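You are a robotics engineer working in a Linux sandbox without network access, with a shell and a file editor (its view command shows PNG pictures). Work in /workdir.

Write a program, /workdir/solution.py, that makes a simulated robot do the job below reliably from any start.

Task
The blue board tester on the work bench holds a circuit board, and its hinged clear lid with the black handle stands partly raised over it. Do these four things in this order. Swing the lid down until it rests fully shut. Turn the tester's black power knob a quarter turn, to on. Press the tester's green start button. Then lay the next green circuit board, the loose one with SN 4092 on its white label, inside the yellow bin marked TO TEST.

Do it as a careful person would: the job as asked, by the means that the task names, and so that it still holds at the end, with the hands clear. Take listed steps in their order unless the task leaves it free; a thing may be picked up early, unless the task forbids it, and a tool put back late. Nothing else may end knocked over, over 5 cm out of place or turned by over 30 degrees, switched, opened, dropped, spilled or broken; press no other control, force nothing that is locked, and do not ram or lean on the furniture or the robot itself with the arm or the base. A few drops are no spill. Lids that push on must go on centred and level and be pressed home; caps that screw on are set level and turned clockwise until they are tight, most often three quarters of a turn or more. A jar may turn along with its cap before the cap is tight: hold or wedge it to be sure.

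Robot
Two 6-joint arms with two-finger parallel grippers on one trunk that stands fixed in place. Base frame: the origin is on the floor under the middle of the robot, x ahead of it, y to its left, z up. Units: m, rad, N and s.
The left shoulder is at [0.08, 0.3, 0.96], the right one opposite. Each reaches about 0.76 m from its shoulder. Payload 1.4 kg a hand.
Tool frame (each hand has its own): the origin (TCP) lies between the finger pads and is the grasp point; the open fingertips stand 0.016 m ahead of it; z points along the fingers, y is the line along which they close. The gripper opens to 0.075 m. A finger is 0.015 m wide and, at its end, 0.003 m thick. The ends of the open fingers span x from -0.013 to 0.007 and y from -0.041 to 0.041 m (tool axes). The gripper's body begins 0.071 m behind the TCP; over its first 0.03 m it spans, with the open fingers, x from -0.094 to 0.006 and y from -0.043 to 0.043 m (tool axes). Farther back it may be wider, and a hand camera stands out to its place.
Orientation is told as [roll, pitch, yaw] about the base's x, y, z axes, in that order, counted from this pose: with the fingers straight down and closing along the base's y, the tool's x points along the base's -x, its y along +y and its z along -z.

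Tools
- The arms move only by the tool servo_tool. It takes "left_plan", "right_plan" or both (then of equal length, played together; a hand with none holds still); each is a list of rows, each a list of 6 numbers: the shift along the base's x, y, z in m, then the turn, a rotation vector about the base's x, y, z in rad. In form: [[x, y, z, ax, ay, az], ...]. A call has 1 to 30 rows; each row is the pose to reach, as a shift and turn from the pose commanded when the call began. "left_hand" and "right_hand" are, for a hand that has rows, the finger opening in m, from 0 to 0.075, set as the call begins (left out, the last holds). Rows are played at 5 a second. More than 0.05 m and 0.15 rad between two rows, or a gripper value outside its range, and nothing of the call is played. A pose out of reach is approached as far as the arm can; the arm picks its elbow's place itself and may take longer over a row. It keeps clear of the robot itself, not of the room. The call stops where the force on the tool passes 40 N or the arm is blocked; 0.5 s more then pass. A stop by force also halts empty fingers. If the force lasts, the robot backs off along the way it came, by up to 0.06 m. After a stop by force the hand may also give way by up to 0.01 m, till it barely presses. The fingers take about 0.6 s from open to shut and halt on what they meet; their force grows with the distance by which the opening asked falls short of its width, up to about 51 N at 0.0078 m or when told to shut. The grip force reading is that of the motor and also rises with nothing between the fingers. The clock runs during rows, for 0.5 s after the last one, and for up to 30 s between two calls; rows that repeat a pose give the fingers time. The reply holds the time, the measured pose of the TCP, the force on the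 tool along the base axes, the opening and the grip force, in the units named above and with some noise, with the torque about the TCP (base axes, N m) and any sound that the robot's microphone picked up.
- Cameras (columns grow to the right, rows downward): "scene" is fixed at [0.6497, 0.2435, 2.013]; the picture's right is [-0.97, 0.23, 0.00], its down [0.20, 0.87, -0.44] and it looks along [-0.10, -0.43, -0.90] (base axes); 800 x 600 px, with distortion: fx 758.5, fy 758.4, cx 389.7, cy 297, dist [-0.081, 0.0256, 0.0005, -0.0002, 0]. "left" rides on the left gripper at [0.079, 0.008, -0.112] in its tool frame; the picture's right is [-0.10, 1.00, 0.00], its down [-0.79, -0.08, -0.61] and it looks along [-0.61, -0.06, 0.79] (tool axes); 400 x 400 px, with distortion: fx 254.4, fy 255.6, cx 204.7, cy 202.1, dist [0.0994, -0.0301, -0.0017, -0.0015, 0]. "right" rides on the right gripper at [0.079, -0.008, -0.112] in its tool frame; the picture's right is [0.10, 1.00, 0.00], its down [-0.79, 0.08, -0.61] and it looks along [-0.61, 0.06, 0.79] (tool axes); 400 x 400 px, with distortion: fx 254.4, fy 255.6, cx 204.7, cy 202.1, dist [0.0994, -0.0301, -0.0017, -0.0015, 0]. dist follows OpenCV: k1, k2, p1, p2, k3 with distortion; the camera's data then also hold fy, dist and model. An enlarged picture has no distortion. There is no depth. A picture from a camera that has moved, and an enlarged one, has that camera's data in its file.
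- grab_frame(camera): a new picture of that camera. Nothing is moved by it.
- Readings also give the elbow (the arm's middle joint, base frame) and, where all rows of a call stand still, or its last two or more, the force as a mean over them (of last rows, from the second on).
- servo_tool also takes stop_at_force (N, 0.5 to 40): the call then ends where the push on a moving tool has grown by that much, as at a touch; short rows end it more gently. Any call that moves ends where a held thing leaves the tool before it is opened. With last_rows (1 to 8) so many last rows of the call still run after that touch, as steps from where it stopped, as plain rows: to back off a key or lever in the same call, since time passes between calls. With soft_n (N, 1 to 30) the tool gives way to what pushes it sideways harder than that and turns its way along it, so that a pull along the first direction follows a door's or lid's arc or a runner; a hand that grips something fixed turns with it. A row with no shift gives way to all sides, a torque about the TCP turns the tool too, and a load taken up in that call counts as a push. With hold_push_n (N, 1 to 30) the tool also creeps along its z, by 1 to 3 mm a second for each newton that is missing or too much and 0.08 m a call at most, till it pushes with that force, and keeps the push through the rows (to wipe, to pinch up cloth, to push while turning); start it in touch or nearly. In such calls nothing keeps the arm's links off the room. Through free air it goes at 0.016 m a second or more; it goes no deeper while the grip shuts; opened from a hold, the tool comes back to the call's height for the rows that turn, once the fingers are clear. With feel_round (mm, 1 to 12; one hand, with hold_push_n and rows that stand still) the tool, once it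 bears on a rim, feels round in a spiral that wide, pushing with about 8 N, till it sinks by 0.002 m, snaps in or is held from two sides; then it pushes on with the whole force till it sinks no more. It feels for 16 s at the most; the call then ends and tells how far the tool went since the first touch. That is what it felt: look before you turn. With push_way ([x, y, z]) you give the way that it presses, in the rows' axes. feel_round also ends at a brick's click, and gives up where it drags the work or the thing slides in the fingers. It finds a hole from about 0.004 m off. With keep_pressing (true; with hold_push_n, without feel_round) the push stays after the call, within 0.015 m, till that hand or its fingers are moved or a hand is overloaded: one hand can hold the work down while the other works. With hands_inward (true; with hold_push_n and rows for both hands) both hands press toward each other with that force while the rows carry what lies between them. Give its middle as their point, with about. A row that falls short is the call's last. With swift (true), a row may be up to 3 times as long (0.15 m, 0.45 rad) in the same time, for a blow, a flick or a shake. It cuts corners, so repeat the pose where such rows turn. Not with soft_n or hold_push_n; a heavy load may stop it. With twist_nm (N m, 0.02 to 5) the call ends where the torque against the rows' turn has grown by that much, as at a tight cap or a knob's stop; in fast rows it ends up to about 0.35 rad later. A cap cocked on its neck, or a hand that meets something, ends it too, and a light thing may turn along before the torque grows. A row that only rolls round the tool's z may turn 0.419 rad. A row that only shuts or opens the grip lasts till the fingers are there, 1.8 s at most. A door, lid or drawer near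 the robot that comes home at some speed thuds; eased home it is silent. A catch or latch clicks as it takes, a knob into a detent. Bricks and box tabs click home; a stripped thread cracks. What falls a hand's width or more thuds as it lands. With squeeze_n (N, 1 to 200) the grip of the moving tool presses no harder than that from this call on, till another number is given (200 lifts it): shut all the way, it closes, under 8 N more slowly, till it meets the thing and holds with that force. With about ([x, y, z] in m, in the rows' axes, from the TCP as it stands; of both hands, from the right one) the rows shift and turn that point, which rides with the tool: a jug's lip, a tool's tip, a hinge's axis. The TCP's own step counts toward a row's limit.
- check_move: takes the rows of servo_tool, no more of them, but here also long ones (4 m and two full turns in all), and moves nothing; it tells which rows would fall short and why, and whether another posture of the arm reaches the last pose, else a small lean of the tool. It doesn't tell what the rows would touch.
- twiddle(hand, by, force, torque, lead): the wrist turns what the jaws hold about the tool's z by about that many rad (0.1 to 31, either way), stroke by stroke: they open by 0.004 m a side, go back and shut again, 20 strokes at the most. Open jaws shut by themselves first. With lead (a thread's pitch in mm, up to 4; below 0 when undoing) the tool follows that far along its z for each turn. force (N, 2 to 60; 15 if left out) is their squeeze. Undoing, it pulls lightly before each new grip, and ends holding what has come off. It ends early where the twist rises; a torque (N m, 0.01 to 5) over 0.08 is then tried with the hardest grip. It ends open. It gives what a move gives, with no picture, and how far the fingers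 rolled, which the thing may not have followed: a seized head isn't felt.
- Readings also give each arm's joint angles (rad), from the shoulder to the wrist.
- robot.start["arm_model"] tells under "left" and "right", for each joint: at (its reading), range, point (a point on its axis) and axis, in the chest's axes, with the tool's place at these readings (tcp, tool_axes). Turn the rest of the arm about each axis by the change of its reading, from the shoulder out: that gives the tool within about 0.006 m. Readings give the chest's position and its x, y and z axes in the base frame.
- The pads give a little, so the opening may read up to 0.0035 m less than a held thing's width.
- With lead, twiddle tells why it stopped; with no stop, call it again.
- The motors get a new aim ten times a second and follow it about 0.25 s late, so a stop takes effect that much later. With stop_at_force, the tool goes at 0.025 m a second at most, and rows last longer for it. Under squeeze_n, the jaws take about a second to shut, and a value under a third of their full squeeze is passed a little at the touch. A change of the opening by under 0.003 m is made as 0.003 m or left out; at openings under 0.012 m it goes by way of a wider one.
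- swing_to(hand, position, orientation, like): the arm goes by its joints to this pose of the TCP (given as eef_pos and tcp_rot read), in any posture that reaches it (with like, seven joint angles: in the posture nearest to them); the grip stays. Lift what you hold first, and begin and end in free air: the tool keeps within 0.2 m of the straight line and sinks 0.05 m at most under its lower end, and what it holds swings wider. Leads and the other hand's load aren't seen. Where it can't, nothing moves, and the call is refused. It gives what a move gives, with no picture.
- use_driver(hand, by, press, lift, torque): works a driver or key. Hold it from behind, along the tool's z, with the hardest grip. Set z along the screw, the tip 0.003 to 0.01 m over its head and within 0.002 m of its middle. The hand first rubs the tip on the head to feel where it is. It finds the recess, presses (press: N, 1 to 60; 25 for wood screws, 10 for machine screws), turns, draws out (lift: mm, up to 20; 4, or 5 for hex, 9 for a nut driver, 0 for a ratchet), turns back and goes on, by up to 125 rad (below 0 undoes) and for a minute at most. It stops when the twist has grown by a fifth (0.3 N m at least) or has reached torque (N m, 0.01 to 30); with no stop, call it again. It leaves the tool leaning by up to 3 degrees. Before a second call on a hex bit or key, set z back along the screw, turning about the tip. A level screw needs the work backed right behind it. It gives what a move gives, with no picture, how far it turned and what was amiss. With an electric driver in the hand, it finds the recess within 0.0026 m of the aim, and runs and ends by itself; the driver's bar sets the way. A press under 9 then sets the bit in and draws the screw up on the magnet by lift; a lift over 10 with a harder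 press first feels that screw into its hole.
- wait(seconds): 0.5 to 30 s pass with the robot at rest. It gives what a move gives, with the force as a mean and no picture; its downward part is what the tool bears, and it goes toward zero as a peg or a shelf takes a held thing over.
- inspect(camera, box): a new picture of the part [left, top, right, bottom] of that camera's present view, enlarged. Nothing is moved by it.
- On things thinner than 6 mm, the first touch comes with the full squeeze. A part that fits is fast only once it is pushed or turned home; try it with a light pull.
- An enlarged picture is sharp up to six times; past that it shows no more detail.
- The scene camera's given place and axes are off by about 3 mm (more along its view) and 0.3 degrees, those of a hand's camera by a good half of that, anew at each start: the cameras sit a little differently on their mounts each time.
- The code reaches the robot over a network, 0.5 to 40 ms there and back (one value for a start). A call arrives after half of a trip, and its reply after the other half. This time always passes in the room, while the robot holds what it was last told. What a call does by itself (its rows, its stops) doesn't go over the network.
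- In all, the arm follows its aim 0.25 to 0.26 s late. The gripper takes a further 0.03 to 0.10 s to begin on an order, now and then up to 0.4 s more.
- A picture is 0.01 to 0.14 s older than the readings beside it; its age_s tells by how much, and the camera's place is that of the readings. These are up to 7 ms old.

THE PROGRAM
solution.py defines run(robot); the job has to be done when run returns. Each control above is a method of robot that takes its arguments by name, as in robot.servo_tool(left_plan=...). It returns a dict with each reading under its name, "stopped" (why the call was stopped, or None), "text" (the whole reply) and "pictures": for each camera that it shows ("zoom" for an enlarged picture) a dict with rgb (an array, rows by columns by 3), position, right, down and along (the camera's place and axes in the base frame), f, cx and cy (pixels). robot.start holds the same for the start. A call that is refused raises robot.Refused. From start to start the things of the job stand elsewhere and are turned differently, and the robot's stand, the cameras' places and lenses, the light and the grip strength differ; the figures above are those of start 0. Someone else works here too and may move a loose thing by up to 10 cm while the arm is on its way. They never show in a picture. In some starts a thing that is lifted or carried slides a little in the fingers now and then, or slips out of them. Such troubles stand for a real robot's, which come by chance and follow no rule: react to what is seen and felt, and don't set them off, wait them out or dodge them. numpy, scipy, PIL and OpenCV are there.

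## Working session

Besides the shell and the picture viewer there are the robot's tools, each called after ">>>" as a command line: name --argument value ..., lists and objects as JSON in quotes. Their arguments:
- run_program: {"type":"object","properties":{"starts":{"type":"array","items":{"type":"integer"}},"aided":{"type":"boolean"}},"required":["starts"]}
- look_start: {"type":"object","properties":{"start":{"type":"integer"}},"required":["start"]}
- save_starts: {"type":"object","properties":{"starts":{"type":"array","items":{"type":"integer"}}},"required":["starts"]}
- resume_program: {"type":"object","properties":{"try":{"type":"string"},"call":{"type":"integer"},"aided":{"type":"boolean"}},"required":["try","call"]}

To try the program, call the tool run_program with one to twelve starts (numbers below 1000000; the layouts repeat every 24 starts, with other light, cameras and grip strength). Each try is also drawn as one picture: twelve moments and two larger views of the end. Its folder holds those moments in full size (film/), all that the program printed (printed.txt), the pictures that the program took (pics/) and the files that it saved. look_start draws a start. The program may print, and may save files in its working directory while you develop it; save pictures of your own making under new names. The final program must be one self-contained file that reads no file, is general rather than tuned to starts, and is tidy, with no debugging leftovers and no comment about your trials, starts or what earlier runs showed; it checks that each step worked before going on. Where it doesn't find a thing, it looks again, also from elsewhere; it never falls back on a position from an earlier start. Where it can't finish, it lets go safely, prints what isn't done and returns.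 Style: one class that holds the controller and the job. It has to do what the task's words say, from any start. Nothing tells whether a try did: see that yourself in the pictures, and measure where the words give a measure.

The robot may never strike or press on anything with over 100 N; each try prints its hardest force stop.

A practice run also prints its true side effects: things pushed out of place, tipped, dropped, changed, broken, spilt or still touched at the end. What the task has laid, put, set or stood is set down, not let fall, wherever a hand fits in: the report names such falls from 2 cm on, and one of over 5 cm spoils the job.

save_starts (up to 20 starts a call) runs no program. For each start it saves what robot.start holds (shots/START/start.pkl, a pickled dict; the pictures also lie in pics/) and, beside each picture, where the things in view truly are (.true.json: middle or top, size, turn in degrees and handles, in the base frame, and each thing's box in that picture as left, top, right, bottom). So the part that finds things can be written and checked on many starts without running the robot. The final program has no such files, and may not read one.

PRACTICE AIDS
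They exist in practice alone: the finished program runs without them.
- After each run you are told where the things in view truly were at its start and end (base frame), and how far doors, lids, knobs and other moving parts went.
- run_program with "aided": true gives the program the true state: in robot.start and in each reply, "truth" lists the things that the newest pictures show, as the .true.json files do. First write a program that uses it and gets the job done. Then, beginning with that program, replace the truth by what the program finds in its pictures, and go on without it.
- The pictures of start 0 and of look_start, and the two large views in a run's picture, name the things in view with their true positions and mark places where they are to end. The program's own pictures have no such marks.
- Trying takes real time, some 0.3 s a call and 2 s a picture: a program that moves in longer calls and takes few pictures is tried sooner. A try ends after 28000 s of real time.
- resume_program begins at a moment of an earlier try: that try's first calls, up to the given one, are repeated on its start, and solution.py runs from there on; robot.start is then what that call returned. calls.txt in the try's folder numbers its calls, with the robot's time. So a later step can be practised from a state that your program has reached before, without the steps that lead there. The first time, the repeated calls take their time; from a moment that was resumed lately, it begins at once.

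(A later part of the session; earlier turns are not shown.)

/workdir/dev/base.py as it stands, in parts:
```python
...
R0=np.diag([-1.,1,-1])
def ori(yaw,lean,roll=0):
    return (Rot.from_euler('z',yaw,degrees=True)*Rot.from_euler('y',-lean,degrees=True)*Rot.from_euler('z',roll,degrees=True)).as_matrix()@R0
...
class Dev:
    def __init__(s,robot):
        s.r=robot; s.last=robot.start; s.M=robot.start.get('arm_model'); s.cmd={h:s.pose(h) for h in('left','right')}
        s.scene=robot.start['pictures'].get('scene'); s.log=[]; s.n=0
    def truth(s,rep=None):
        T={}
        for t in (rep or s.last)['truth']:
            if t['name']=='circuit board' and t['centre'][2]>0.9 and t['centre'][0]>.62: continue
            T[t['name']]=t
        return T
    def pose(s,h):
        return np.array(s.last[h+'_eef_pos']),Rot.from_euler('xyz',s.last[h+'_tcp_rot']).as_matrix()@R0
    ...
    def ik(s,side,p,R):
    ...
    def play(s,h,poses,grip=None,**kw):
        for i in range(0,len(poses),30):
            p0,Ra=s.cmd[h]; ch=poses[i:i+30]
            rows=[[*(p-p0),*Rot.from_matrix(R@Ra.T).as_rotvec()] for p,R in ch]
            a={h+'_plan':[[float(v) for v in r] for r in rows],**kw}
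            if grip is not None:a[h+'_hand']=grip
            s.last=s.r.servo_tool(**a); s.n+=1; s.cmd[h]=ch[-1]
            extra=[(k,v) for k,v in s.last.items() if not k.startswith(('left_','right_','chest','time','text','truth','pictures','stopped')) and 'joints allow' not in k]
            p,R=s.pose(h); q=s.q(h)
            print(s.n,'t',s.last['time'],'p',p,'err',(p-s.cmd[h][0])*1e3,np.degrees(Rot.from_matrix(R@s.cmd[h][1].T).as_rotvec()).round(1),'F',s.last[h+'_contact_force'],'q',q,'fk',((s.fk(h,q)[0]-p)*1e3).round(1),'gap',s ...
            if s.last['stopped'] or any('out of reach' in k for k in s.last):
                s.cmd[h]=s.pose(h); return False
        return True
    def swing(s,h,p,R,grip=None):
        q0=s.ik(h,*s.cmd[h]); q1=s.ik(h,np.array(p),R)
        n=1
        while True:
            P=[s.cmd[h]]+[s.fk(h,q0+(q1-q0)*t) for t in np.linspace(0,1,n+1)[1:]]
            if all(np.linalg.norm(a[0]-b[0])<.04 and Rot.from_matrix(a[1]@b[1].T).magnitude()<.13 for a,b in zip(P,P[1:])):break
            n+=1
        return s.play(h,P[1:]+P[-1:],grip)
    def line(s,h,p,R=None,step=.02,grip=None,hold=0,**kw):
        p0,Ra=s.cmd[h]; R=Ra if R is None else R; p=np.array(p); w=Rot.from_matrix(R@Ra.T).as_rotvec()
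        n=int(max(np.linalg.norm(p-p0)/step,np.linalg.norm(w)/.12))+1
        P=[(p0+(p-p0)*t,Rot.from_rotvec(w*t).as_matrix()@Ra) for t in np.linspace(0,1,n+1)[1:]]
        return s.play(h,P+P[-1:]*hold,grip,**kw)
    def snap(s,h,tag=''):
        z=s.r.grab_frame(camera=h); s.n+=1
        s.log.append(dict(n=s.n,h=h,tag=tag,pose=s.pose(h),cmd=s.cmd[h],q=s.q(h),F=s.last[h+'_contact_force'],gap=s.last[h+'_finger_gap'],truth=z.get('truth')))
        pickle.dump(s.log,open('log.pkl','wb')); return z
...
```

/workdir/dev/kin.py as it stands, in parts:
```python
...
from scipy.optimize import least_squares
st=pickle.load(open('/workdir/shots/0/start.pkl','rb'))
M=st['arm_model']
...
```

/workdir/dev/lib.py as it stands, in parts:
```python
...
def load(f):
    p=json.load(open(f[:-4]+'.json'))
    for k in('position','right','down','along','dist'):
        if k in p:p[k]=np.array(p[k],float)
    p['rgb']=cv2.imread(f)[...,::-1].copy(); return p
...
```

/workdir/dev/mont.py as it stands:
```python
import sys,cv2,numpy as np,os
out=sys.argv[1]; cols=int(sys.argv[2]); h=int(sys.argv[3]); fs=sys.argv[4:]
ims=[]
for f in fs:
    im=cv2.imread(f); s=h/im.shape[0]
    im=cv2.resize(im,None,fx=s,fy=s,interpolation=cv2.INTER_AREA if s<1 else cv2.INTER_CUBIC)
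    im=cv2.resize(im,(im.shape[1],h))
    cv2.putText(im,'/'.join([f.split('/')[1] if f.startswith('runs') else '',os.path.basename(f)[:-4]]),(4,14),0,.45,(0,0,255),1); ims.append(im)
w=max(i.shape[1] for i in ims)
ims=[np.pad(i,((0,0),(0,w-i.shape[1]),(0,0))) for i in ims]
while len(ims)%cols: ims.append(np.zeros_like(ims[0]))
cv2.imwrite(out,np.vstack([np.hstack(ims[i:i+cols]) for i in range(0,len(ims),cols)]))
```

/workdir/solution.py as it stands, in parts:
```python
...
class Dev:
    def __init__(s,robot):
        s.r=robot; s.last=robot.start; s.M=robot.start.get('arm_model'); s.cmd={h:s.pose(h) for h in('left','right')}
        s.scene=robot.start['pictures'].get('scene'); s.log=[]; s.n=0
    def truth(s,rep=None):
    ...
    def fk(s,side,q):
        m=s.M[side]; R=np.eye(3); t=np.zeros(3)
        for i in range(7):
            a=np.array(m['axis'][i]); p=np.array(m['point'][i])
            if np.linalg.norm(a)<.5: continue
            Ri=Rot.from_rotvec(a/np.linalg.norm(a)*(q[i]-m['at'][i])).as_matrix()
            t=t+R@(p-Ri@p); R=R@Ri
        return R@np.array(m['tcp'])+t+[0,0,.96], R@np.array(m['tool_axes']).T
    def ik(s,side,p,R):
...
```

>>> run_program --starts '[11]' --aided true

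```text
start 11: the program ran to its end; ended at 35 s after 36 calls; force stops 0; side effects: none; picture: runs/006_start11/film.png
truly, at the start (base frame, m): tester lid middle [0.812, -0.1, 1.056], turned to 35.0 degrees (shut 0.0, open 100.0); tester power switch middle [0.647, -0.19, 0.966], turned to 0.0 degrees (shut 0.0, open 90.0); green start button middle [0.645, -0.01, 0.961], slid to -0.0 (shut 0.0, open 0.004); circuit board middle [0.517, 0.13, 0.887], turned -165.0 degrees; test bin top [0.472, -0.115, 0.884], turned -115.0 degrees; to test bin middle [0.472, -0.115, 0.91], turned -115.0 degrees; passed bin middle [0.68, 0.4, 0.91], turned -180.0 degrees; circuit board middle [0.668, -0.448, 0.918], turned 179.0 degrees; yellow read button middle [0.745, 0.272, 0.914], slid to -0.0 (shut 0.0, open 0.004)
truly, at the end (base frame, m): tester lid middle [0.793, -0.1, 0.998], turned to 0.0 degrees (shut 0.0, open 100.0); tester power switch middle [0.647, -0.19, 0.966], turned to 0.0 degrees (shut 0.0, open 90.0); green start button middle [0.645, -0.01, 0.961], slid to -0.0 (shut 0.0, open 0.004); circuit board middle [0.517, 0.13, 0.887], turned -165.0 degrees; test bin top [0.472, -0.115, 0.884], turned -115.0 degrees; to test bin middle [0.472, -0.115, 0.91], turned -115.0 degrees; circuit board middle [0.79, -0.1, 0.968], turned 180.0 degrees; circuit board middle [0.668, -0.448, 0.918], turned 179.0 degrees; circuit board middle [0.741, -0.448, 0.918], turned -179.0 degrees; circuit board middle [0.668, -0.56, 0.918], turned 180.0 degrees; passed bin middle [0.68, 0.4, 0.91], turned -180.0 degrees; circuit board middle [0.741, -0.56, 0.918], turned 180.0 degrees; yellow read button middle [0.745, 0.272, 0.914], slid to -0.0 (shut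 0.0, open 0.004)
truly, parts that move: tester lid turns from 0 (shut) to 100 (open) degrees: 35 at the start, 0 to 35 on the way, 0 at the end; tester power switch turns from 0 (shut) to 90 (open) degrees: 0 at the start, 0 to 0 on the way, 0 at the end; green start button slides from 0 (shut) to 4 (open) mm: -0 at the start, -0 to -0 on the way, -0 at the end; yellow read button slides from 0 (shut) to 4 (open) mm: -0 at the start, -0 to -0 on the way, -0 at the end
, 'tester power': 0.0, 'green start ': -0.0}
17 t 18.6 p [ 0.7187 -0.1317  1.0577] err [-2.8405 -3.0514 15.3777] [ 0.4 -2.   0.2] F [10.5, 2.9, 4.4] q [0.253 0.833 0.    0.834 0.218 1.583 0.002] fk [ 0.  -0.  -0.3] gap 0.0  
    {'tester lid': 4.1, 'tester power': 0.0, 'green start ': -0.0}
18 t 19.3 p [ 0.7177 -0.1316  1.0446] err [-2.1787 -2.5478  6.9762] [ 0.2 -1.1  0.2] F [8.4, 2.9, 2.8] q [0.253 0.831 0.    0.878 0.194 1.583 0.002] fk [-0.1 -0.4 -1.1] gap 0.0  [('heard', 'click')]
    {'tester lid': 0.0, 'tester power': 0.0, 'green start ': -0.0}
19 t 20.1 p [ 0.7183 -0.1313  1.0441] err [ 0.0831 -1.8442 11.1746] [ 0.5 -2.3  0.2] F [11.5, 2.5, 2.5] q [0.255 0.819 0.    0.92  0.143 1.583 0.002] fk [-0.1  0.8 -1.4] gap 0.0  
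    {'tester lid': 0.0, 'tester power': 0.0, 'green start ': -0.0}
20 t 20.8 p [ 0.7181 -0.1312  1.0439] err [ 1.5449 -1.3406 15.6731] [ 0.7 -3.   0.2] F [10.5, 2.8, 1.3] q [0.255 0.805 0.    0.956 0.105 1.585 0.002] fk [-0.2  0.3 -0.6] gap 0.0  
    {'tester lid': 0.0, 'tester power': 0.0, 'green start ': -0.0}
22 t 22.1 p [ 0.7281 -0.1283  1.0828] err [-5.0731 -2.4764  7.5884] [ 0.2 -1.3  0.2] F [1.1, -0.8, 0.5] q [0.255 1.065 0.    0.279 0.552 1.585 0.002] fk [-0.1  0.  -0. ] gap 0.0  
    {'tester lid': 0.0, 'tester power': 0.0, 'green start ': -0.0}
IK short 0.004502852184302085 [0.257  1.0707 0.     0.3    0.5329 1.5881 0.0063]
24 t 25.5 p [ 0.619  -0.1903  1.0578] err [-1.  -0.3  7.8] [1.3 0.5 1.2] F [-0.9, -0.2, -1.1] q [ 0.283  0.454  0.     1.29   0.531  1.613 -1.506] fk [-0.2 -0.3 -0.3] gap 0.0  
    {'tester lid': 0.0, 'tester power': 0.0, 'green start ': -0.0}
27 t 26.7 p [ 0.6116 -0.192   1.0327] err [-3.4 -2.  22.7] [ 1.2 -1.   1.2] F [1.1, 0.4, 4.0] q [ 0.284  0.463  0.     1.335  0.539  1.613 -1.506] fk [ 0.1 -0.1 -0.7] gap 0.0  
29 t 28.9 p [ 0.6108 -0.1904  1.0251] err [-4.2 -0.4 15.1] [ 0.6 -1.3  1.3] F [-1.7, -0.3, -0.9] q [ 0.258  0.555  0.     1.141  0.635  1.602 -0.747] fk [ 0.4 -0.5 -0.2] gap 0.0  
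31 t 31.0 p [ 0.6126 -0.1903  1.0156] err [-2.4 -0.3  5.6] [-0.5 -0.8  0.3] F [5.3, 1.9, 1.0] q [ 0.199  0.501  0.     1.292  0.431  1.581 -0.005] fk [-0.3 -0.3 -0.7] gap 0.0  
33 t 33.2 p [ 0.6102 -0.1898  1.0245] err [-4.8  0.2 14.5] [-0.8 -1.9 -0.6] F [-3.9, 0.5, -0.3] q [0.14  0.545 0.    1.162 0.62  1.559 0.747] fk [-0.  -0.5 -0.8] gap 0.0  
35 t 35.3 p [ 0.6114 -0.1902  1.015 ] err [-3.6 -0.2  5. ] [-1.8  0.4 -0.7] F [8.7, 1.5, 1.8] q [0.112 0.487 0.    1.344 0.541 1.548 1.504] fk [-0.1  0.2 -0.7] gap 0.0
```

```bash
cd /workdir; head -32 runs/006_start11/printed.txt | cut -c1-210 | sed 's/fk \[[^]]*\]//'; python3 dev/mont.py dev/m.png 3 420 runs/006_start11/pics/*_zoom.png;  python3 dev/mont.py dev/m2.png 5 380 $(ls runs/006_start11/pics/*_right.png | tail -n +2)
```

```text
1 t 1.8 p [ 0.2768 -0.2442  0.9978] err [-1.4 -0.3 -2.2] [-0.1  0.7  0.2] F [-2.8, -1.0, -5.6] q [ 0.206 -0.005  0.     1.763  1.398  1.564  0.202]  gap 0.0749  
2 t 4.7 p [ 0.5473 -0.1309  1.1274] err [-2.7 -0.9 -2.6] [0.4 0.7 0.1] F [-4.0, -1.8, -2.5] q [0.368 0.096 0.    1.669 0.08  1.689 0.042]  gap 0.0  
3 t 6.5 p [ 0.7112 -0.1441  1.163 ] err [-1.2887  0.0925 -1.3122] [-0.   0.6 -0.6] F [-11.8, -2.4, -3.9] q [ 0.237  0.627  0.     1.127 -0.262  1.578  0.002]  gap 0.0  
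5 t 7.8 p [ 0.7663 -0.1305  1.1563] err [ -4.2721  -0.4134 -13.2416] [-0.3  1.6 -0.1] F [4.8, 2.1, 0.5] q [0.236 1.073 0.    0.332 0.106 1.571 0.002]  gap 0.0  [('right hand out of reach, app
    {'tester lid': 35.0, 'tester power': 0.0, 'green start ': -0.0}
8 t 8.6 p [ 0.769  -0.1301  1.1629] err [-3.6894 -0.5276 18.2633] [ 0.5 -2.   0.3] F [2.1, 1.0, 1.5] q [ 0.234  1.028  0.     0.459 -0.04   1.562  0.002]  gap 0.0  
    {'tester lid': 35.0, 'tester power': 0.0, 'green start ': -0.0}
9 t 9.9 p [ 0.762  -0.1292  1.1359] err [-0.2284  0.1717  2.7298] [ 0.2 -1.2  0.3] F [-6.2, -1.5, -2.9] q [ 0.237  0.942  0.     0.656 -0.077  1.566  0.   ]  gap 0.0  
    {'tester lid': 34.5, 'tester power': 0.0, 'green start ': -0.0}
10 t 11.2 p [ 0.7535 -0.1301  1.131 ] err [ 0.7125 -0.9266 10.2896] [ 0.5 -2.5  0.5] F [15.1, 4.8, 3.6] q [ 0.239  0.894  0.     0.728 -0.058  1.564 -0.002]  gap 0.0  
    {'tester lid': 32.1, 'tester power': 0.0, 'green start ': -0.0}
11 t 12.5 p [ 0.7445 -0.1303  1.1219] err [ 0.0583 -1.3217 14.5487] [ 0.7 -3.1  0.4] F [8.3, 2.5, 2.3] q [ 0.243  0.85   0.     0.794 -0.03   1.571 -0.002]  gap 0.0  
    {'tester lid': 28.2, 'tester power': 0.0, 'green start ': -0.0}
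12 t 13.8 p [ 0.7377 -0.1295  1.1124] err [ 0.4427 -0.7128 19.2064] [ 0.8 -3.6  0.5] F [7.6, 0.8, 2.2] q [ 0.246  0.833  0.     0.81   0.026  1.573 -0.002]  gap 0.0  
    {'tester lid': 24.1, 'tester power': 0.0, 'green start ': -0.0}
13 t 15.2 p [ 0.7296 -0.1298  1.0914] err [-1.6921 -1.1992 13.0558] [ 0.5 -2.2  0.2] F [-1.8, 0.1, -0.5] q [0.251 0.824 0.    0.829 0.103 1.578 0.   ]  gap 0.0  
    {'tester lid': 16.0, 'tester power': 0.0, 'green start ': -0.0}
14 t 16.5 p [ 0.724  -0.1308  1.0782] err [-2.5942 -2.3801 15.2854] [ 0.5 -2.3  0.4] F [2.5, 0.2, 0.9] q [0.251 0.824 0.    0.827 0.166 1.578 0.   ]  gap 0.0  
    {'tester lid': 11.1, 'tester power': 0.0, 'green start ': -0.0}
15 t 17.9 p [ 0.7194 -0.1308  1.0681] err [-3.8023 -2.555  21.0792] [ 0.6 -2.8  0.2] F [3.8, 0.5, 1.1] q [0.255 0.836 0.    0.799 0.236 1.585 0.002]  gap 0.0  
    {'tester lid': 7.6, 'tester power': 0.0, 'green start ': -0.0}
17 t 18.6 p [ 0.7187 -0.1317  1.0577] err [-2.8405 -3.0514 15.3777] [ 0.4 -2.   0.2] F [10.5, 2.9, 4.4] q [0.253 0.833 0.    0.834 0.218 1.583 0.002]  gap 0.0  
    {'tester lid': 4.1, 'tester power': 0.0, 'green start ': -0.0}
18 t 19.3 p [ 0.7177 -0.1316  1.0446] err [-2.1787 -2.5478  6.9762] [ 0.2 -1.1  0.2] F [8.4, 2.9, 2.8] q [0.253 0.831 0.    0.878 0.194 1.583 0.002]  gap 0.0  [('heard', 'click')]
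    {'tester lid': 0.0, 'tester power': 0.0, 'green start ': -0.0}
19 t 20.1 p [ 0.7183 -0.1313  1.0441] err [ 0.0831 -1.8442 11.1746] [ 0.5 -2.3  0.2] F [11.5, 2.5, 2.5] q [0.255 0.819 0.    0.92  0.143 1.583 0.002]  gap 0.0  
    {'tester lid': 0.0, 'tester power': 0.0, 'green start ': -0.0}
20 t 20.8 p [ 0.7181 -0.1312  1.0439] err [ 1.5449 -1.3406 15.6731] [ 0.7 -3.   0.2] F [10.5, 2.8, 1.3] q [0.255 0.805 0.    0.956 0.105 1.585 0.002]  gap 0.0  
    {'tester lid': 0.0, 'tester power': 0.0, 'green start ': -0.0}
22 t 22.1 p [ 0.7281 -0.1283  1.0828] err [-5.0731 -2.4764  7.5884] [ 0.2 -1.3  0.2] F [1.1, -0.8, 0.5] q [0.255 1.065 0.    0.279 0.552 1.585 0.002]  gap 0.0  
    {'tester lid': 0.0, 'tester power': 0.0, 'green start ': -0.0}
IK short 0.004502852184302085 [0.257  1.0707 0.     0.3    0.5329 1.5881 0.0063]
```

View /workdir/dev/m.png

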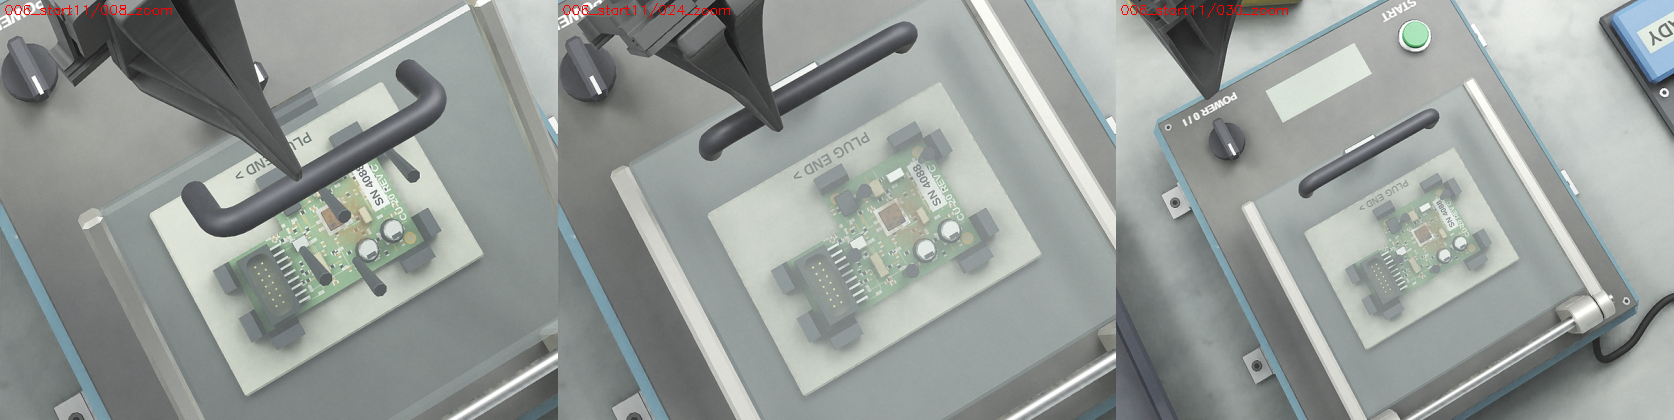

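View /workdir/dev/m2.png

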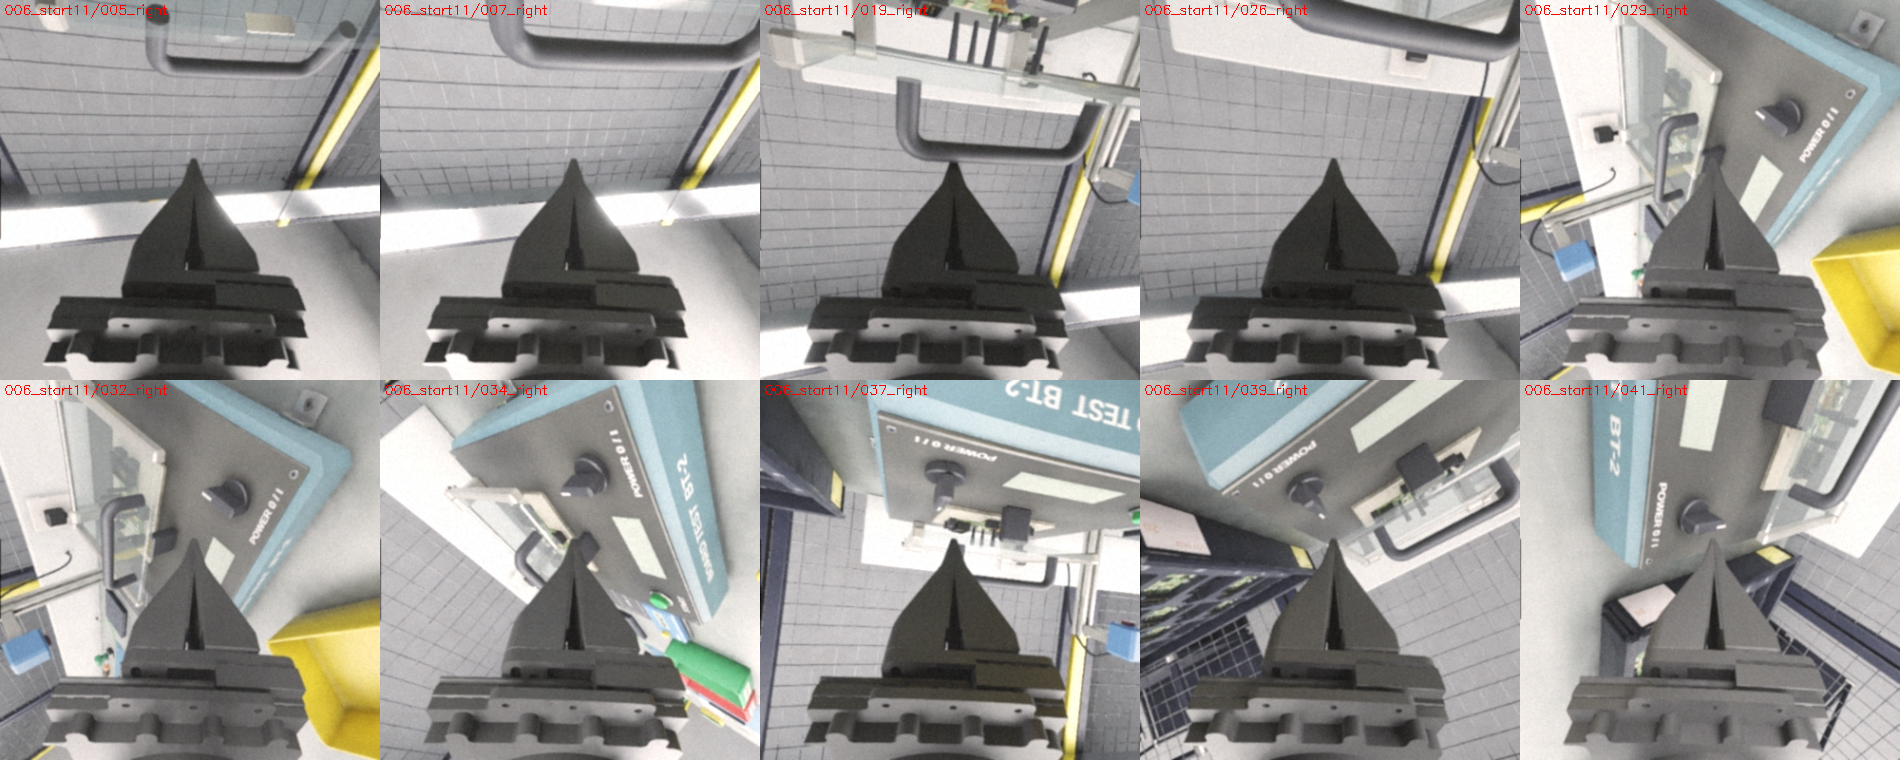

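```bash
cd /workdir; python3 - <<'E'
s=open('dev/base.py').read()
s=s.replace("            print(s.n,'t'","            s.mv.append(dict(h=h,cmd=s.cmd[h],pose=(p,R),q=q,F=s.last[h+'_contact_force'],tq=s.last[h+'_torque'],t=s.last['time'],tag=s.tag,extra=extra,stop=s.last['stopped'],gap=s.last[h+'_finger_gap'],truth={k:v.get('now',v.get('centre')) for k,v in s.truth().items()})); pickle.dump((s.M,s.mv),open('mv.pkl','wb'))\n            if s.verbose: print(s.n,'t'")
s=s.replace("s.log=[];","s.log=[]; s.mv=[]; s.tag=''; s.verbose=False;")
open('dev/base.py','w').write(s)
E
cat dev/base.py > solution.py; cat >> solution.py <<'E'
def run(robot):
    d=Dev(robot); T=d.truth(); k=np.array(T['tester power switch']['centre']); y=k[1]+.09
    h='right' if y<0 else 'left'; sy=-.3 if h=='right' else .3
    p,R=d.pose(h)
    d.line(h,[p[0]-.02,p[1],1.0])
    yaw=np.degrees(np.arctan2(k[1]-sy,.58))
    P=np.array([.6,k[1],1.03]); R=ori(yaw,50,90)
    d.swing(h,P,R,0); d.tag='hold'
    for i in range(2): d.line(h,P,hold=5)
    for ax in range(3):
        d.tag='ax%d'%ax
        for v in (4,8,12,16,12,8,4,0,-4,-8,-12,-16,-12,-8,-4,0):
            d.line(h,P+np.eye(3)[ax]*v*1e-3)
    d.tag='swing'
    for Q in ([.6,k[1]+.1,1.08],[.6,k[1],1.03]):
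        d.last=robot.swing_to(hand=h,position=Q,orientation=list(Rot.from_matrix(R@R0.T).as_euler('xyz'))); d.cmd[h]=(np.array(Q),R); print(d.pose(h)[0]-Q,d.last['time'])
        d.line(h,Q)
    b=np.array(T['green start button']['centre']); yaw=np.degrees(np.arctan2(b[1]-sy,.58)); R=ori(yaw,45,90)
    d.tag='plate'; P=np.array([.63,k[1]+.035,.99])
    d.swing(h,P+[0,0,.02],R)
    for v in (0,-10,-20,-30,-40,-50,-60,-70,-80,-60,-40,-20,0):
        d.line(h,P+[0,0,v*1e-3],step=.005)
        if v in(0,-30,-80): d.snap(h)
    d.tag='touch'; d.line(h,P+[0,0,-.08],step=.005,stop_at_force=5); print(d.last['text']); d.line(h,d.cmd[h][0],hold=2); d.line(h,d.cmd[h][0]+[0,0,.03])
E
```

```text
(no output)
```

>>> run_program --starts '[13]' --aided true

```text
start 13: the program ran to its end; ended at 67 s after 77 calls; force stops 0; side effects: none; picture: runs/007_start13/film.png
truly, at the start (base frame, m): tester lid middle [0.812, -0.15, 1.056], turned to 35.0 degrees (shut 0.0, open 100.0); tester power switch middle [0.647, -0.24, 0.966], turned to 0.0 degrees (shut 0.0, open 90.0); green start button middle [0.645, -0.06, 0.961], slid to -0.0 (shut 0.0, open 0.004); circuit board middle [0.452, -0.045, 0.887], turned 63.0 degrees; test bin top [0.459, -0.219, 0.884], turned -26.0 degrees; to test bin middle [0.459, -0.219, 0.91], turned -26.0 degrees; passed bin middle [0.68, 0.35, 0.91], turned -180.0 degrees; circuit board middle [0.668, -0.498, 0.918], turned 179.0 degrees; yellow read button middle [0.745, 0.222, 0.914], slid to -0.0 (shut 0.0, open 0.004); rework bin middle [0.68, 0.485, 0.91], turned -180.0 degrees
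truly, at the end (base frame, m): tester lid middle [0.812, -0.15, 1.056], turned to 35.0 degrees (shut 0.0, open 100.0); tester power switch middle [0.647, -0.24, 0.966], turned to 0.0 degrees (shut 0.0, open 90.0); green start button middle [0.645, -0.06, 0.961], slid to -0.0 (shut 0.0, open 0.004); circuit board middle [0.452, -0.045, 0.887], turned 63.0 degrees; test bin top [0.459, -0.219, 0.884], turned -26.0 degrees; circuit board middle [0.79, -0.15, 0.97], turned 180.0 degrees; to test bin middle [0.459, -0.219, 0.91], turned -26.0 degrees; circuit board middle [0.668, -0.498, 0.918], turned 179.0 degrees; circuit board middle [0.741, -0.498, 0.918], turned -179.0 degrees; passed bin middle [0.68, 0.35, 0.91], turned -180.0 degrees; circuit board middle [0.889, -0.498, 0.918], turned 180.0 degrees; circuit board middle [0.668, -0.61, 0.918], turned 180.0 degrees; board tester cord middle [0.98, 0.022, 0.895]; circuit board middle [0.741, -0.61, 0.918], turned 180.0 degrees; yellow read button middle [0.745, 0.222, 0.914], slid to -0.0 (shut 0.0, open 0.004); rework bin middle [0.68, 0.485, 0.91], turned -180.0 degrees
truly, parts that move: tester lid turns from 0 (shut) to 100 (open) degrees: 35 at the start, 35 to 35 on the way, 35 at the end; tester power switch turns from 0 (shut) to 90 (open) degrees: 0 at the start, 0 to 0 on the way, 0 at the end; green start button slides from 0 (shut) to 4 (open) mm: -0 at the start, -0 to -0 on the way, -0 at the end; yellow read button slides from 0 (shut) to 4 (open) mm: -0 at the start, -0 to -0 on the way, -0 at the end
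[-0.0013 -0.0009  0.0036] 44.5
[ 0.0016 -0.0007 -0.003 ] 46.2
time: 65.2
left_eef_pos: [0.3001, 0.2459, 0.8845]
left_tcp_rot: [0.005, -0.005, 0.0]
left_contact_force: [0.0, 0.2, 0.5]
left_torque: [0.0, 0.02, 0.03]
left_finger_gap: 0.0749
left_finger_force: 0.1
left_joint angles: [0.192, 0.133, 0.0, 2.072, 0.934, 1.576, 0.19]
left_elbow: [0.114, 0.2901, 1.222]
right_eef_pos: [0.6305, -0.204, 0.9787]
right_tcp_rot: [-0.777, 0.007, 1.965]
right_contact_force: [4.1, 1.5, 1.8]
right_torque: [-0.04, 0.02, 0.03]
right_finger_gap: 0.0
right_finger_force: 37.1
right_joint angles: [0.204, 0.534, 0.0, 1.424, 0.414, 1.443, -1.712]
right_elbow: [0.211, -0.2689, 1.187]
right joints allow a turn about the tool's z of: [3.84, -0.349]
chest position: [0.0001, -0.0002, 0.96]
chest axes: [[1.0, 0.0, 0.0], [0.0, 1.0, 0.0], [0.0, 0.0, 1.0]]
stopped in row 2 (right hand): the force on the tool changed by as much as was asked; the commanded pose now lies on the row's line, as far along as the tool got
```

```bash
cd /workdir/dev; cat > t6.py <<'E'
import sys,pickle,numpy as np
from base import *
np.set_printoptions(precision=1,suppress=True,linewidth=170,floatmode='fixed')
M,mv=pickle.load(open(sys.argv[1],'rb'))
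d=Dev.__new__(Dev); d.M=M
for i,m in enumerate(mv):
    h=m['h']; d.last={h+'_joint angles':m['q']}
    qc=d.ik(h,*m['cmd']); qm=d.ik(h,*m['pose'])
    print(i,m['tag'][:5],'c',(m['cmd'][0]-[.6,mv[2]['cmd'][0][1],1.03])*1e3,'e',(m['pose'][0]-m['cmd'][0])*1e3,'dq',np.round((qm-qc)[[0,1,3,4,5,6]]*1e3).astype(int),'F',np.array(m['F']),m['stop'] and 'STOP' or '')
E
python3 t6.py ../runs/007_start13/mv.pkl | tr -s ' '
```

```text
0 c [-326.0 -136.2 -30.0] e [ 0.4 1.7 -4.5] dq [ 6 9 11 -8 -1 9] F [ 0.6 0.6 -0.8] 
1 c [-0.0 0.0 0.0] e [-4.4 -2.2 -1.1] dq [ -4 -15 19 1 -6 8] F [-4.3 -0.9 -0.9] 
2 hold c [0.0 0.0 0.0] e [-4.3 -2.2 -1.0] dq [ -4 -14 18 2 -6 8] F [-5.6 -0.9 -1.3] 
3 hold c [0.0 0.0 0.0] e [-4.2 -2.1 -0.9] dq [ -4 -14 17 2 -5 8] F [-4.3 -1.3 -1.6] 
4 ax0 c [4.0 0.0 0.0] e [-3.4 -1.6 -0.1] dq [ -3 -14 18 -5 -4 10] F [-9.0 -1.3 -2.8] 
5 ax0 c [8.0 0.0 0.0] e [-2.4 -0.7 2.5] dq [ -1 -15 15 -8 -4 5] F [-5.9 -0.9 -1.5] 
6 ax0 c [12.0 0.0 0.0] e [-1.9 -0.1 2.2] dq [ 0 -13 14 -10 -3 6] F [-5.6 -2.0 -2.7] 
7 ax0 c [16.0 0.0 0.0] e [-1.6 -0.4 2.2] dq [ -1 -13 16 -14 -1 4] F [-5.0 -0.6 -2.9] 
8 ax0 c [12.0 0.0 0.0] e [2.2 0.1 2.5] dq [-1 2 -6 -6 -2 3] F [2.7 0.6 1.3] 
9 ax0 c [8.0 0.0 0.0] e [ 2.2 0.7 -4.3] dq [-1 14 -8 0 -4 3] F [7.3 1.2 2.2] 
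10 ax0 c [4.0 0.0 0.0] e [ 1.3 0.1 -3.2] dq [-2 10 -8 6 -6 0] F [5.0 1.6 1.4] 
11 ax0 c [0.0 0.0 0.0] e [-0.2 -0.9 -5.4] dq [-4 8 -1 8 -7 -1] F [8.8 1.7 1.8] 
12 ax0 c [-4.0 0.0 0.0] e [ 0.1 -1.6 -4.6] dq [-5 8 -5 11 -8 -2] F [5.5 0.5 2.1] 
13 ax0 c [-8.0 0.0 0.0] e [ 1.1 -1.9 -5.2] dq [ -6 13 -10 14 -8 -2] F [6.0 0.2 1.0] 
14 ax0 c [-12.0 0.0 0.0] e [ 0.4 -0.8 -4.9] dq [ -5 10 -5 10 -10 -4] F [4.4 1.2 1.3] 
15 ax0 c [-16.0 0.0 0.0] e [ 1.7 -1.6 -4.8] dq [ -7 14 -10 12 -12 -5] F [4.4 0.4 1.4] 
16 ax0 c [-12.0 0.0 0.0] e [-2.1 -1.7 -5.1] dq [ -5 0 9 6 -11 -4] F [-2.0 -0.9 -2.4] 
17 ax0 c [-8.0 0.0 0.0] e [-3.0 -1.6 0.9] dq [ -5 -14 13 2 -9 -4] F [-9.0 -1.4 -2.3] 
18 ax0 c [-4.0 0.0 0.0] e [-2.1 0.4 2.9] dq [ 0 -13 9 -2 -5 -2] F [-4.7 -1.3 -2.1] 
19 ax0 c [0.0 0.0 0.0] e [-3.2 1.0 1.6] dq [ 2 -16 19 -8 -4 0] F [-6.5 -2.2 -1.5] 
20 ax1 c [0.0 4.0 0.0] e [-1.2 -0.8 3.0] dq [ -4 -13 11 -8 -9 -6] F [-4.1 -1.6 -0.7] 
21 ax1 c [0.0 8.0 0.0] e [-1.1 -0.5 2.5] dq [ -3 -12 13 -10 -9 -7] F [-5.3 -1.1 -1.6] 
22 ax1 c [ 0.0 12.0 0.0] e [-0.8 -1.1 2.6] dq [ -5 -12 12 -9 -12 -6] F [-5.2 -1.6 -1.6] 
23 ax1 c [ 0.0 16.0 0.0] e [-0.5 -1.3 2.7] dq [ -5 -11 10 -8 -11 -6] F [-4.8 -2.4 -2.0] 
24 ax1 c [ 0.0 12.0 0.0] e [0.0 0.3 3.2] dq [-1 -8 5 -8 -7 -2] F [-2.5 -0.7 -0.6] 
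25 ax1 c [0.0 8.0 0.0] e [0.6 0.8 3.0] dq [ 1 -4 0 -7 -1 2] F [ 0.2 0.6 -0.1] 
26 ax1 c [0.0 4.0 0.0] e [1.2 1.0 3.0] dq [ 2 0 -7 -2 2 4] F [1.8 1.4 0.8] 
27 ax1 c [0.0 0.0 0.0] e [-0.2 0.6 -2.2] dq [ 1 3 2 -1 1 4] F [3.4 3.1 1.3] 
28 ax1 c [ 0.0 -4.0 0.0] e [ 0.4 0.2 -2.5] dq [ 0 6 -3 2 0 3] F [3.8 0.9 0.9] 
29 ax1 c [ 0.0 -8.0 0.0] e [ 0.1 1.0 -3.4] dq [2 6 0 1 1 5] F [8.6 2.7 1.6] 
30 ax1 c [ 0.0 -12.0 0.0] e [ 0.0 1.7 -5.9] dq [ 4 10 1 1 2 6] F [4.7 1.6 1.3] 
31 ax1 c [ 0.0 -16.0 0.0] e [ 0.2 1.4 -5.8] dq [ 3 11 0 1 2 5] F [4.6 1.4 0.3] 
32 ax1 c [ 0.0 -12.0 0.0] e [-0.1 -0.9 -5.6] dq [-3 8 2 2 -4 0] F [3.8 0.6 0.5] 
33 ax1 c [ 0.0 -8.0 0.0] e [-0.6 -1.6 -5.4] dq [-5 4 8 -1 -9 -6] F [ 0.2 -1.4 -1.2] 
34 ax1 c [ 0.0 -4.0 0.0] e [-0.2 -1.0 -3.6] dq [ -5 2 5 1 -12 -7] F [-2.8 -1.1 -2.7] 
35 ax1 c [0.0 0.0 0.0] e [ 0.4 -0.4 0.0] dq [ -4 -1 2 -2 -12 -7] F [-4.2 -1.7 -3.0] 
36 ax2 c [0.0 0.0 4.0] e [-0.1 -0.3 -3.4] dq [ -4 0 10 -8 -11 -6] F [-2.2 -0.5 -1.3] 
37 ax2 c [0.0 0.0 8.0] e [-0.7 -0.5 -6.0] dq [-3 1 16 -9 -9 -7] F [-0.9 -0.4 -2.0] 
38 ax2 c [ 0.0 0.0 12.0] e [-1.0 -0.7 -7.3] dq [ -4 1 20 -11 -10 -7] F [-5.2 -1.7 -4.3] 
39 ax2 c [ 0.0 0.0 16.0] e [-0.1 -0.1 -5.1] dq [-3 2 12 -9 -9 -6] F [-0.6 -2.4 -3.1] 
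40 ax2 c [ 0.0 0.0 12.0] e [ 0.2 -0.2 -0.8] dq [ -4 1 -1 3 -10 -6] F [3.6 0.3 1.9] 
41 ax2 c [0.0 0.0 8.0] e [-0.2 -0.7 -1.2] dq [ -4 1 -1 6 -10 -7] F [ 0.4 -0.1 -0.3] 
42 ax2 c [0.0 0.0 4.0] e [-0.4 -0.2 -1.0] dq [ -4 -1 0 5 -11 -6] F [3.4 0.5 1.4] 
43 ax2 c [0.0 0.0 0.0] e [-0.1 -0.1 1.0] dq [ -3 -2 -3 6 -10 -6] F [3.0 0.3 1.9] 
44 ax2 c [ 0.0 0.0 -4.0] e [ 0.3 -0.5 2.3] dq [ -4 -3 -4 5 -12 -7] F [1.0 0.6 2.6] 
45 ax2 c [ 0.0 0.0 -8.0] e [ 0.0 -0.4 3.7] dq [ -4 -5 -7 10 -11 -7] F [1.7 0.4 1.8] 
46 ax2 c [ 0.0 0.0 -12.0] e [-0.2 -0.4 4.7] dq [-3 -7 -7 10 -9 -7] F [0.1 0.6 1.7] 
47 ax2 c [ 0.0 0.0 -16.0] e [-0.5 -0.4 4.9] dq [ -3 -10 -3 6 -9 -7] F [ 0.1 -0.4 2.3] 
48 ax2 c [ 0.0 0.0 -12.0] e [-0.7 -0.4 0.4] dq [-3 -7 10 -7 -9 -7] F [-4.0 -1.0 -0.8] 
49 ax2 c [ 0.0 0.0 -8.0] e [-0.5 -0.6 -0.6] dq [ -4 -6 13 -11 -9 -7] F [-4.1 -0.8 -2.3] 
50 ax2 c [ 0.0 0.0 -4.0] e [-1.2 -0.6 -3.9] dq [ -4 -5 21 -15 -11 -7] F [-1.6 -0.2 -2.5] 
51 ax2 c [0.0 0.0 0.0] e [ 0.2 0.0 -2.6] dq [ -3 -1 13 -14 -10 -6] F [-3.1 -2.0 -1.4] 
52 swing c [ 0.0 100.0 50.0] e [-1.2 0.3 3.6] dq [ -1 -14 13 -10 -10 -6] F [-5.3 -3.3 -3.1] 
53 swing c [0.0 0.0 0.0] e [ 1.6 -1.2 -3.3] dq [ -2 12 -10 7 2 3] F [5.1 0.6 1.1] 
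54 plate c [ 30.0 35.0 -20.0] e [-2.1 1.3 3.4] dq [ 6 -14 15 -11 9 6] F [-5.0 -1.0 -1.7] 
55 plate c [ 30.0 35.0 -40.0] e [-0.6 1.4 7.9] dq [ 5 -11 -8 8 9 6] F [-0.1 1.2 1.7] 
56 plate c [ 30.0 35.0 -50.0] e [0.5 0.5 8.5] dq [ 4 -9 -13 9 10 6] F [-2.2 -1.0 2.3] 
57 plate c [ 30.0 35.0 -60.0] e [-0.7 0.3 8.3] dq [ 4 -14 -3 5 10 6] F [1.0 0.9 1.7] 
58 plate c [ 30.0 35.0 -70.0] e [-0.2 0.8 10.6] dq [ 4 -16 -8 9 10 6] F [0.3 0.6 3.0] 
59 plate c [ 30.0 35.0 -80.0] e [ 2.6 1.6 20.0] dq [ 5 -25 -15 1 11 6] F [-1.1 -0.1 4.0] 
60 plate c [ 30.0 35.0 -90.0] e [ 5.8 2.2 29.6] dq [ 4 -34 -22 -7 9 5] F [-1.8 0.6 6.1] 
61 plate c [ 30.0 35.0 -100.0] e [ 8.5 2.5 38.6] dq [ 4 -47 -17 -27 9 2] F [-1.1 -0.3 6.6] 
62 plate c [ 30.0 35.0 -110.0] e [12.5 3.1 47.8] dq [ 4 -53 -24 -39 10 0] F [-3.7 -0.7 6.7] 
63 plate c [ 30.0 35.0 -120.0] e [15.5 3.9 57.3] dq [ 4 -65 -22 -58 8 -3] F [-3.3 -0.3 9.1] 
64 plate c [ 30.0 35.0 -100.0] e [14.1 3.2 38.5] dq [ 3 -36 -9 -75 9 -6] F [-7.9 -0.3 2.9] 
65 plate c [ 30.0 35.0 -80.0] e [ 9.9 2.7 20.0] dq [ 4 -15 0 -63 8 -6] F [-1.4 -0.3 0.5] 
66 plate c [ 30.0 35.0 -60.0] e [2.9 2.6 1.1] dq [ 6 2 8 -29 9 -6] F [-6.3 -1.7 -2.2] 
67 plate c [ 30.0 35.0 -40.0] e [ 0.1 0.7 -9.6] dq [ 3 14 9 -9 8 -6] F [-0.6 0.2 -1.8] 
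68 touch c [ 30.0 35.0 -120.0] e [ 0.5 1.0 68.7] dq [ 4 -67 -181 256 7 -5] F [4.1 1.5 1.8] STOP
69 touch c [ 30.5 36.0 -51.3] e [ 0.0 0.0 -0.1] dq [0 0 0 0 0 0] F [2.7 0.6 1.2] 
70 touch c [ 30.5 36.0 -21.3] e [ 0.2 -0.7 -8.8] dq [ -2 8 16 -15 -1 -1] F [ 0.2 1.0 -2.4] 
```

```bash
cd /workdir; cat > dev/base2.py <<'E'
import numpy as np, pickle
from scipy.spatial.transform import Rotation as Rot
np.set_printoptions(precision=1,suppress=True,linewidth=170,floatmode='fixed')
DOWN=np.diag([-1.,1,-1]); JOINTS=[0,1,3,4,5,6]
SLACK=np.array([5,13,14,10,10,7])*1e-3
def frame(p=(0,0,0),R=np.eye(3)):
    p,R=np.asarray(p,float),np.asarray(R,float)
    T=np.zeros(np.broadcast_shapes(p.shape[:-1],R.shape[:-2])+(4,4)); T[...,:3,:3]=R; T[...,:3,3]=p; T[...,3,3]=1
    return T
def ori(yaw,lean,roll=0):
    return Rot.from_euler('ZYZ',[yaw,-lean,roll],degrees=True).as_matrix()@DOWN
def proj(p,X):
    d=np.array(X)-p['position']; z=d@p['along']
    return p['cx']+p['f']*(d@p['right'])/z, p['cy']+p['f']*(d@p['down'])/z
class Dev:
    def __init__(s,robot):
        s.r=robot; s.now=robot.start; s.M=robot.start.get('arm_model') or pickle.load(open('/workdir/shots/0/start.pkl','rb'))['arm_model']
        s.aim={h:s.pose(h) for h in('left','right')}; s.lag={h:np.zeros(6) for h in s.aim}; s.goal=dict(s.aim)
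        s.scene=robot.start['pictures'].get('scene'); s.log=[]; s.verbose=True
    def truth(s,rep=None):
        T={}
        for t in (rep or s.now)['truth']:
            if t['name']=='circuit board' and t['centre'][2]>0.9 and t['centre'][0]>.62: continue
            T[t['name']]=t
        return T
    def pose(s,h): return frame(s.now[h+'_eef_pos'],Rot.from_euler('xyz',s.now[h+'_tcp_rot']).as_matrix()@DOWN)
    def fk(s,h,q):
        m=s.M[h]; q=np.atleast_2d(q); T=frame(np.tile(s.now['chest position'],(len(q),1))); ax=[]; pt=[]
        for k,j in enumerate(JOINTS):
            a=np.array(m['axis'][j]); p=np.array(m['point'][j])
            ax.append(T[:,:3,:3]@a); pt.append(T[:,:3,:3]@p+T[:,:3,3])
            R=Rot.from_rotvec(np.outer(q[:,k]-m['at'][j],a)).as_matrix(); T=T@frame(p-R@p,R)
        return T@frame(m['tcp'],Rot.from_matrix(np.transpose(m['tool_axes'])).as_matrix()),np.stack(ax,1),np.stack(pt,1)
    def ik(s,h,T):
        T=np.reshape(T,(-1,4,4)); lo,hi=np.array(s.M[h]['range'])[JOINTS].T; lo=lo+.04; hi=hi-.04; lo[2]=.35
        q=np.tile([0,.4,1.4,.6,1.57,0],(len(T),1))
        for i in range(30):
            F,ax,pt=s.fk(h,q)
            e=np.c_[T[:,:3,3]-F[:,:3,3],.15*Rot.from_matrix(T[:,:3,:3]@F[:,:3,:3].transpose(0,2,1)).as_rotvec()]
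            J=np.concatenate([np.cross(ax,F[:,None,:3,3]-pt),.15*ax],2)
            d=np.linalg.solve(J@J.transpose(0,2,1)+1e-4*np.eye(6),J@e[...,None])[...,0]
            q=np.clip(q+d/np.maximum(1,abs(d).max(1,keepdims=True)/.4),lo,hi)
        return q,np.linalg.norm(e,axis=1)
    def play(s,h,Ts,grip=None,**kw):
        for i in range(0,len(Ts),30):
            A=s.aim[h]; ch=Ts[i:i+30]
            rows=np.c_[ch[:,:3,3]-A[:3,3],Rot.from_matrix(ch[:,:3,:3]@A[:3,:3].T).as_rotvec()]
            a={h+'_plan':rows.tolist(),**kw}
            if grip is not None:a[h+'_hand']=grip
            s.now=s.r.servo_tool(**a); s.aim[h]=ch[-1]
            if s.now['stopped'] or any('out of reach' in k for k in s.now):
                print('STOP',s.now['text'].split('\n')[-1],[v for k,v in s.now.items() if 'out of reach' in k]); s.aim[h]=s.pose(h); return False
        return True
    def report(s,h,tag=''):
        T=s.truth()
        if s.verbose: print(tag,'p',(s.pose(h)[:3,3]-s.org)*1e3,'err',(s.pose(h)[:3,3]-s.goal[h][:3,3])*1e3,'F',np.array(s.now[h+'_contact_force']),'gap %.1f'%(s.now[h+'_finger_gap']*1e3),[T[k]['now'] for k in('tester lid','tester power switch','green start button') if k in T],s.now.get('heard',''))
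    def follow(s,h,Ts,grip=None,hold=0,**kw):
        q,e=s.ik(h,np.r_[s.goal[h][None],Ts])
        if e[1:].max()>1e-3: print('IK short',e.max()*1e3)
        out=[]
        for a,b in zip(q,q[1:]):
            s.lag[h]=np.clip(s.lag[h]+6*(b-a),-SLACK,SLACK); out.append(b+s.lag[h])
        s.goal[h]=Ts[-1]
        return s.play(h,s.fk(h,np.array(out+out[-1:]*hold))[0],grip,**kw)
    def line(s,h,T,step=.02,**kw):
        A=s.goal[h]; w=Rot.from_matrix(T[:3,:3]@A[:3,:3].T).as_rotvec(); d=T[:3,3]-A[:3,3]
        t=np.linspace(0,1,int(max(np.linalg.norm(d)/step,np.linalg.norm(w)/.09))+2)[1:,None]
        return s.follow(h,frame(A[:3,3]+t*d,Rot.from_rotvec(t*w).as_matrix()@A[:3,:3]),**kw)
    def swing(s,h,T):
        q,e=s.ik(h,[s.pose(h),T]); s.lag[h]=np.clip(6*(q[1]-q[0]),-SLACK,SLACK); A=s.fk(h,q[1]+s.lag[h])[0][0]
        if e[1]>1e-3: print('IK short',e[1]*1e3)
        s.now=s.r.swing_to(hand=h,position=A[:3,3].tolist(),orientation=Rot.from_matrix(A[:3,:3]@DOWN).as_euler('xyz').tolist(),like=np.insert(q[1],2,0).tolist())
        s.aim[h]=A; s.goal[h]=T
    def settle(s,h,tol=.001,n=4):
        for i in range(n):
            if np.linalg.norm(s.pose(h)[:3,3]-s.goal[h][:3,3])<tol: break
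            (g,m,a),_=s.ik(h,[s.goal[h],s.pose(h),s.aim[h]]); e=g-m; lag=a-m
            new=np.where(abs(e)<.0015,a-g,np.sign(e)*np.maximum(np.sign(e)*lag,.8*SLACK))
            s.lag[h]=new; s.play(h,s.fk(h,[g+new]*2)[0]); s.report(h,'   settle')
    def grip(s,h,g,n=4,**kw): s.play(h,np.array([s.aim[h]]*n),g,**kw)
    def snap(s,h,tag=''):
        z=s.r.grab_frame(camera=h)
        s.log.append(dict(h=h,tag=tag,pose=s.pose(h),gap=s.now[h+'_finger_gap'],truth=z.get('truth')))
        pickle.dump(s.log,open('log.pkl','wb')); return z
    def zoom(s,X,r=60):
        u,v=proj(s.scene,X)
        return s.r.inspect(camera='scene',box=[int(max(u-r,0)),int(max(v-r,0)),int(min(u+r,800)),int(min(v+r,600))])
E
cat dev/base2.py > solution.py; cat >> solution.py <<'E'
def run(robot):
    d=Dev(robot); T=d.truth(); k=np.array(T['tester power switch']['pivot']); y=k[1]+.09; d.org=k
    h='right' if y<0 else 'left'; sy=-.3 if h=='right' else .3
    A=d.pose(h); A[2,3]=1.0; d.line(h,A,grip=0); d.report(h)
    yaw=np.degrees(np.arctan2(k[1]-sy,.58)); R=ori(yaw,52,0)
    def tip(x,y,z): return frame(k+np.array([x,y,z])*1e-3-R@[.007,0,.016],R)
    d.swing(h,tip(-60,-15,80)); d.report(h,'swing'); d.settle(h)
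    d.line(h,tip(-16,-18,35)); d.report(h,'hover'); d.settle(h); d.snap(h)
    d.line(h,tip(-16,-18,14),step=.005); d.report(h,'down'); d.settle(h); d.snap(h); d.zoom(k,50)
    for yy in range(-12,40,4):
        d.line(h,tip(-16,yy,14)); d.report(h,'y%d'%yy)
        if yy in(0,12,24): d.snap(h); d.zoom(k,50)
    d.line(h,tip(-30,30,14));d.line(h,tip(-25,12,14)); d.report(h,'back'); d.settle(h)
    for xx in range(-21,12,4):
        d.line(h,tip(xx,12,14)); d.report(h,'x%d'%xx)
    d.snap(h); d.zoom(k,50)
    d.line(h,tip(-30,12,14)); d.line(h,tip(-30,12,50)); d.report(h,'off')
    b=np.array(T['green start button']['handles'][0]); d.org=k=b; yaw=np.degrees(np.arctan2(b[1]-sy,.58)); R=ori(yaw,45,90)
    def tip(x,y,z): return frame(k+np.array([x,y,z])*1e-3-R@[.001,0,.016],R)
    d.swing(h,tip(0,0,50)); d.line(h,tip(0,0,15)); d.report(h,'hover'); d.settle(h); d.snap(h)
    for z in range(5,-50,-6):
        d.line(h,tip(0,0,z)); d.report(h,'z%d'%z)
    d.snap(h); d.line(h,tip(0,0,40)); d.report(h); d.zoom([.7,y,.96],100)
E
```

```text
(no output)
```

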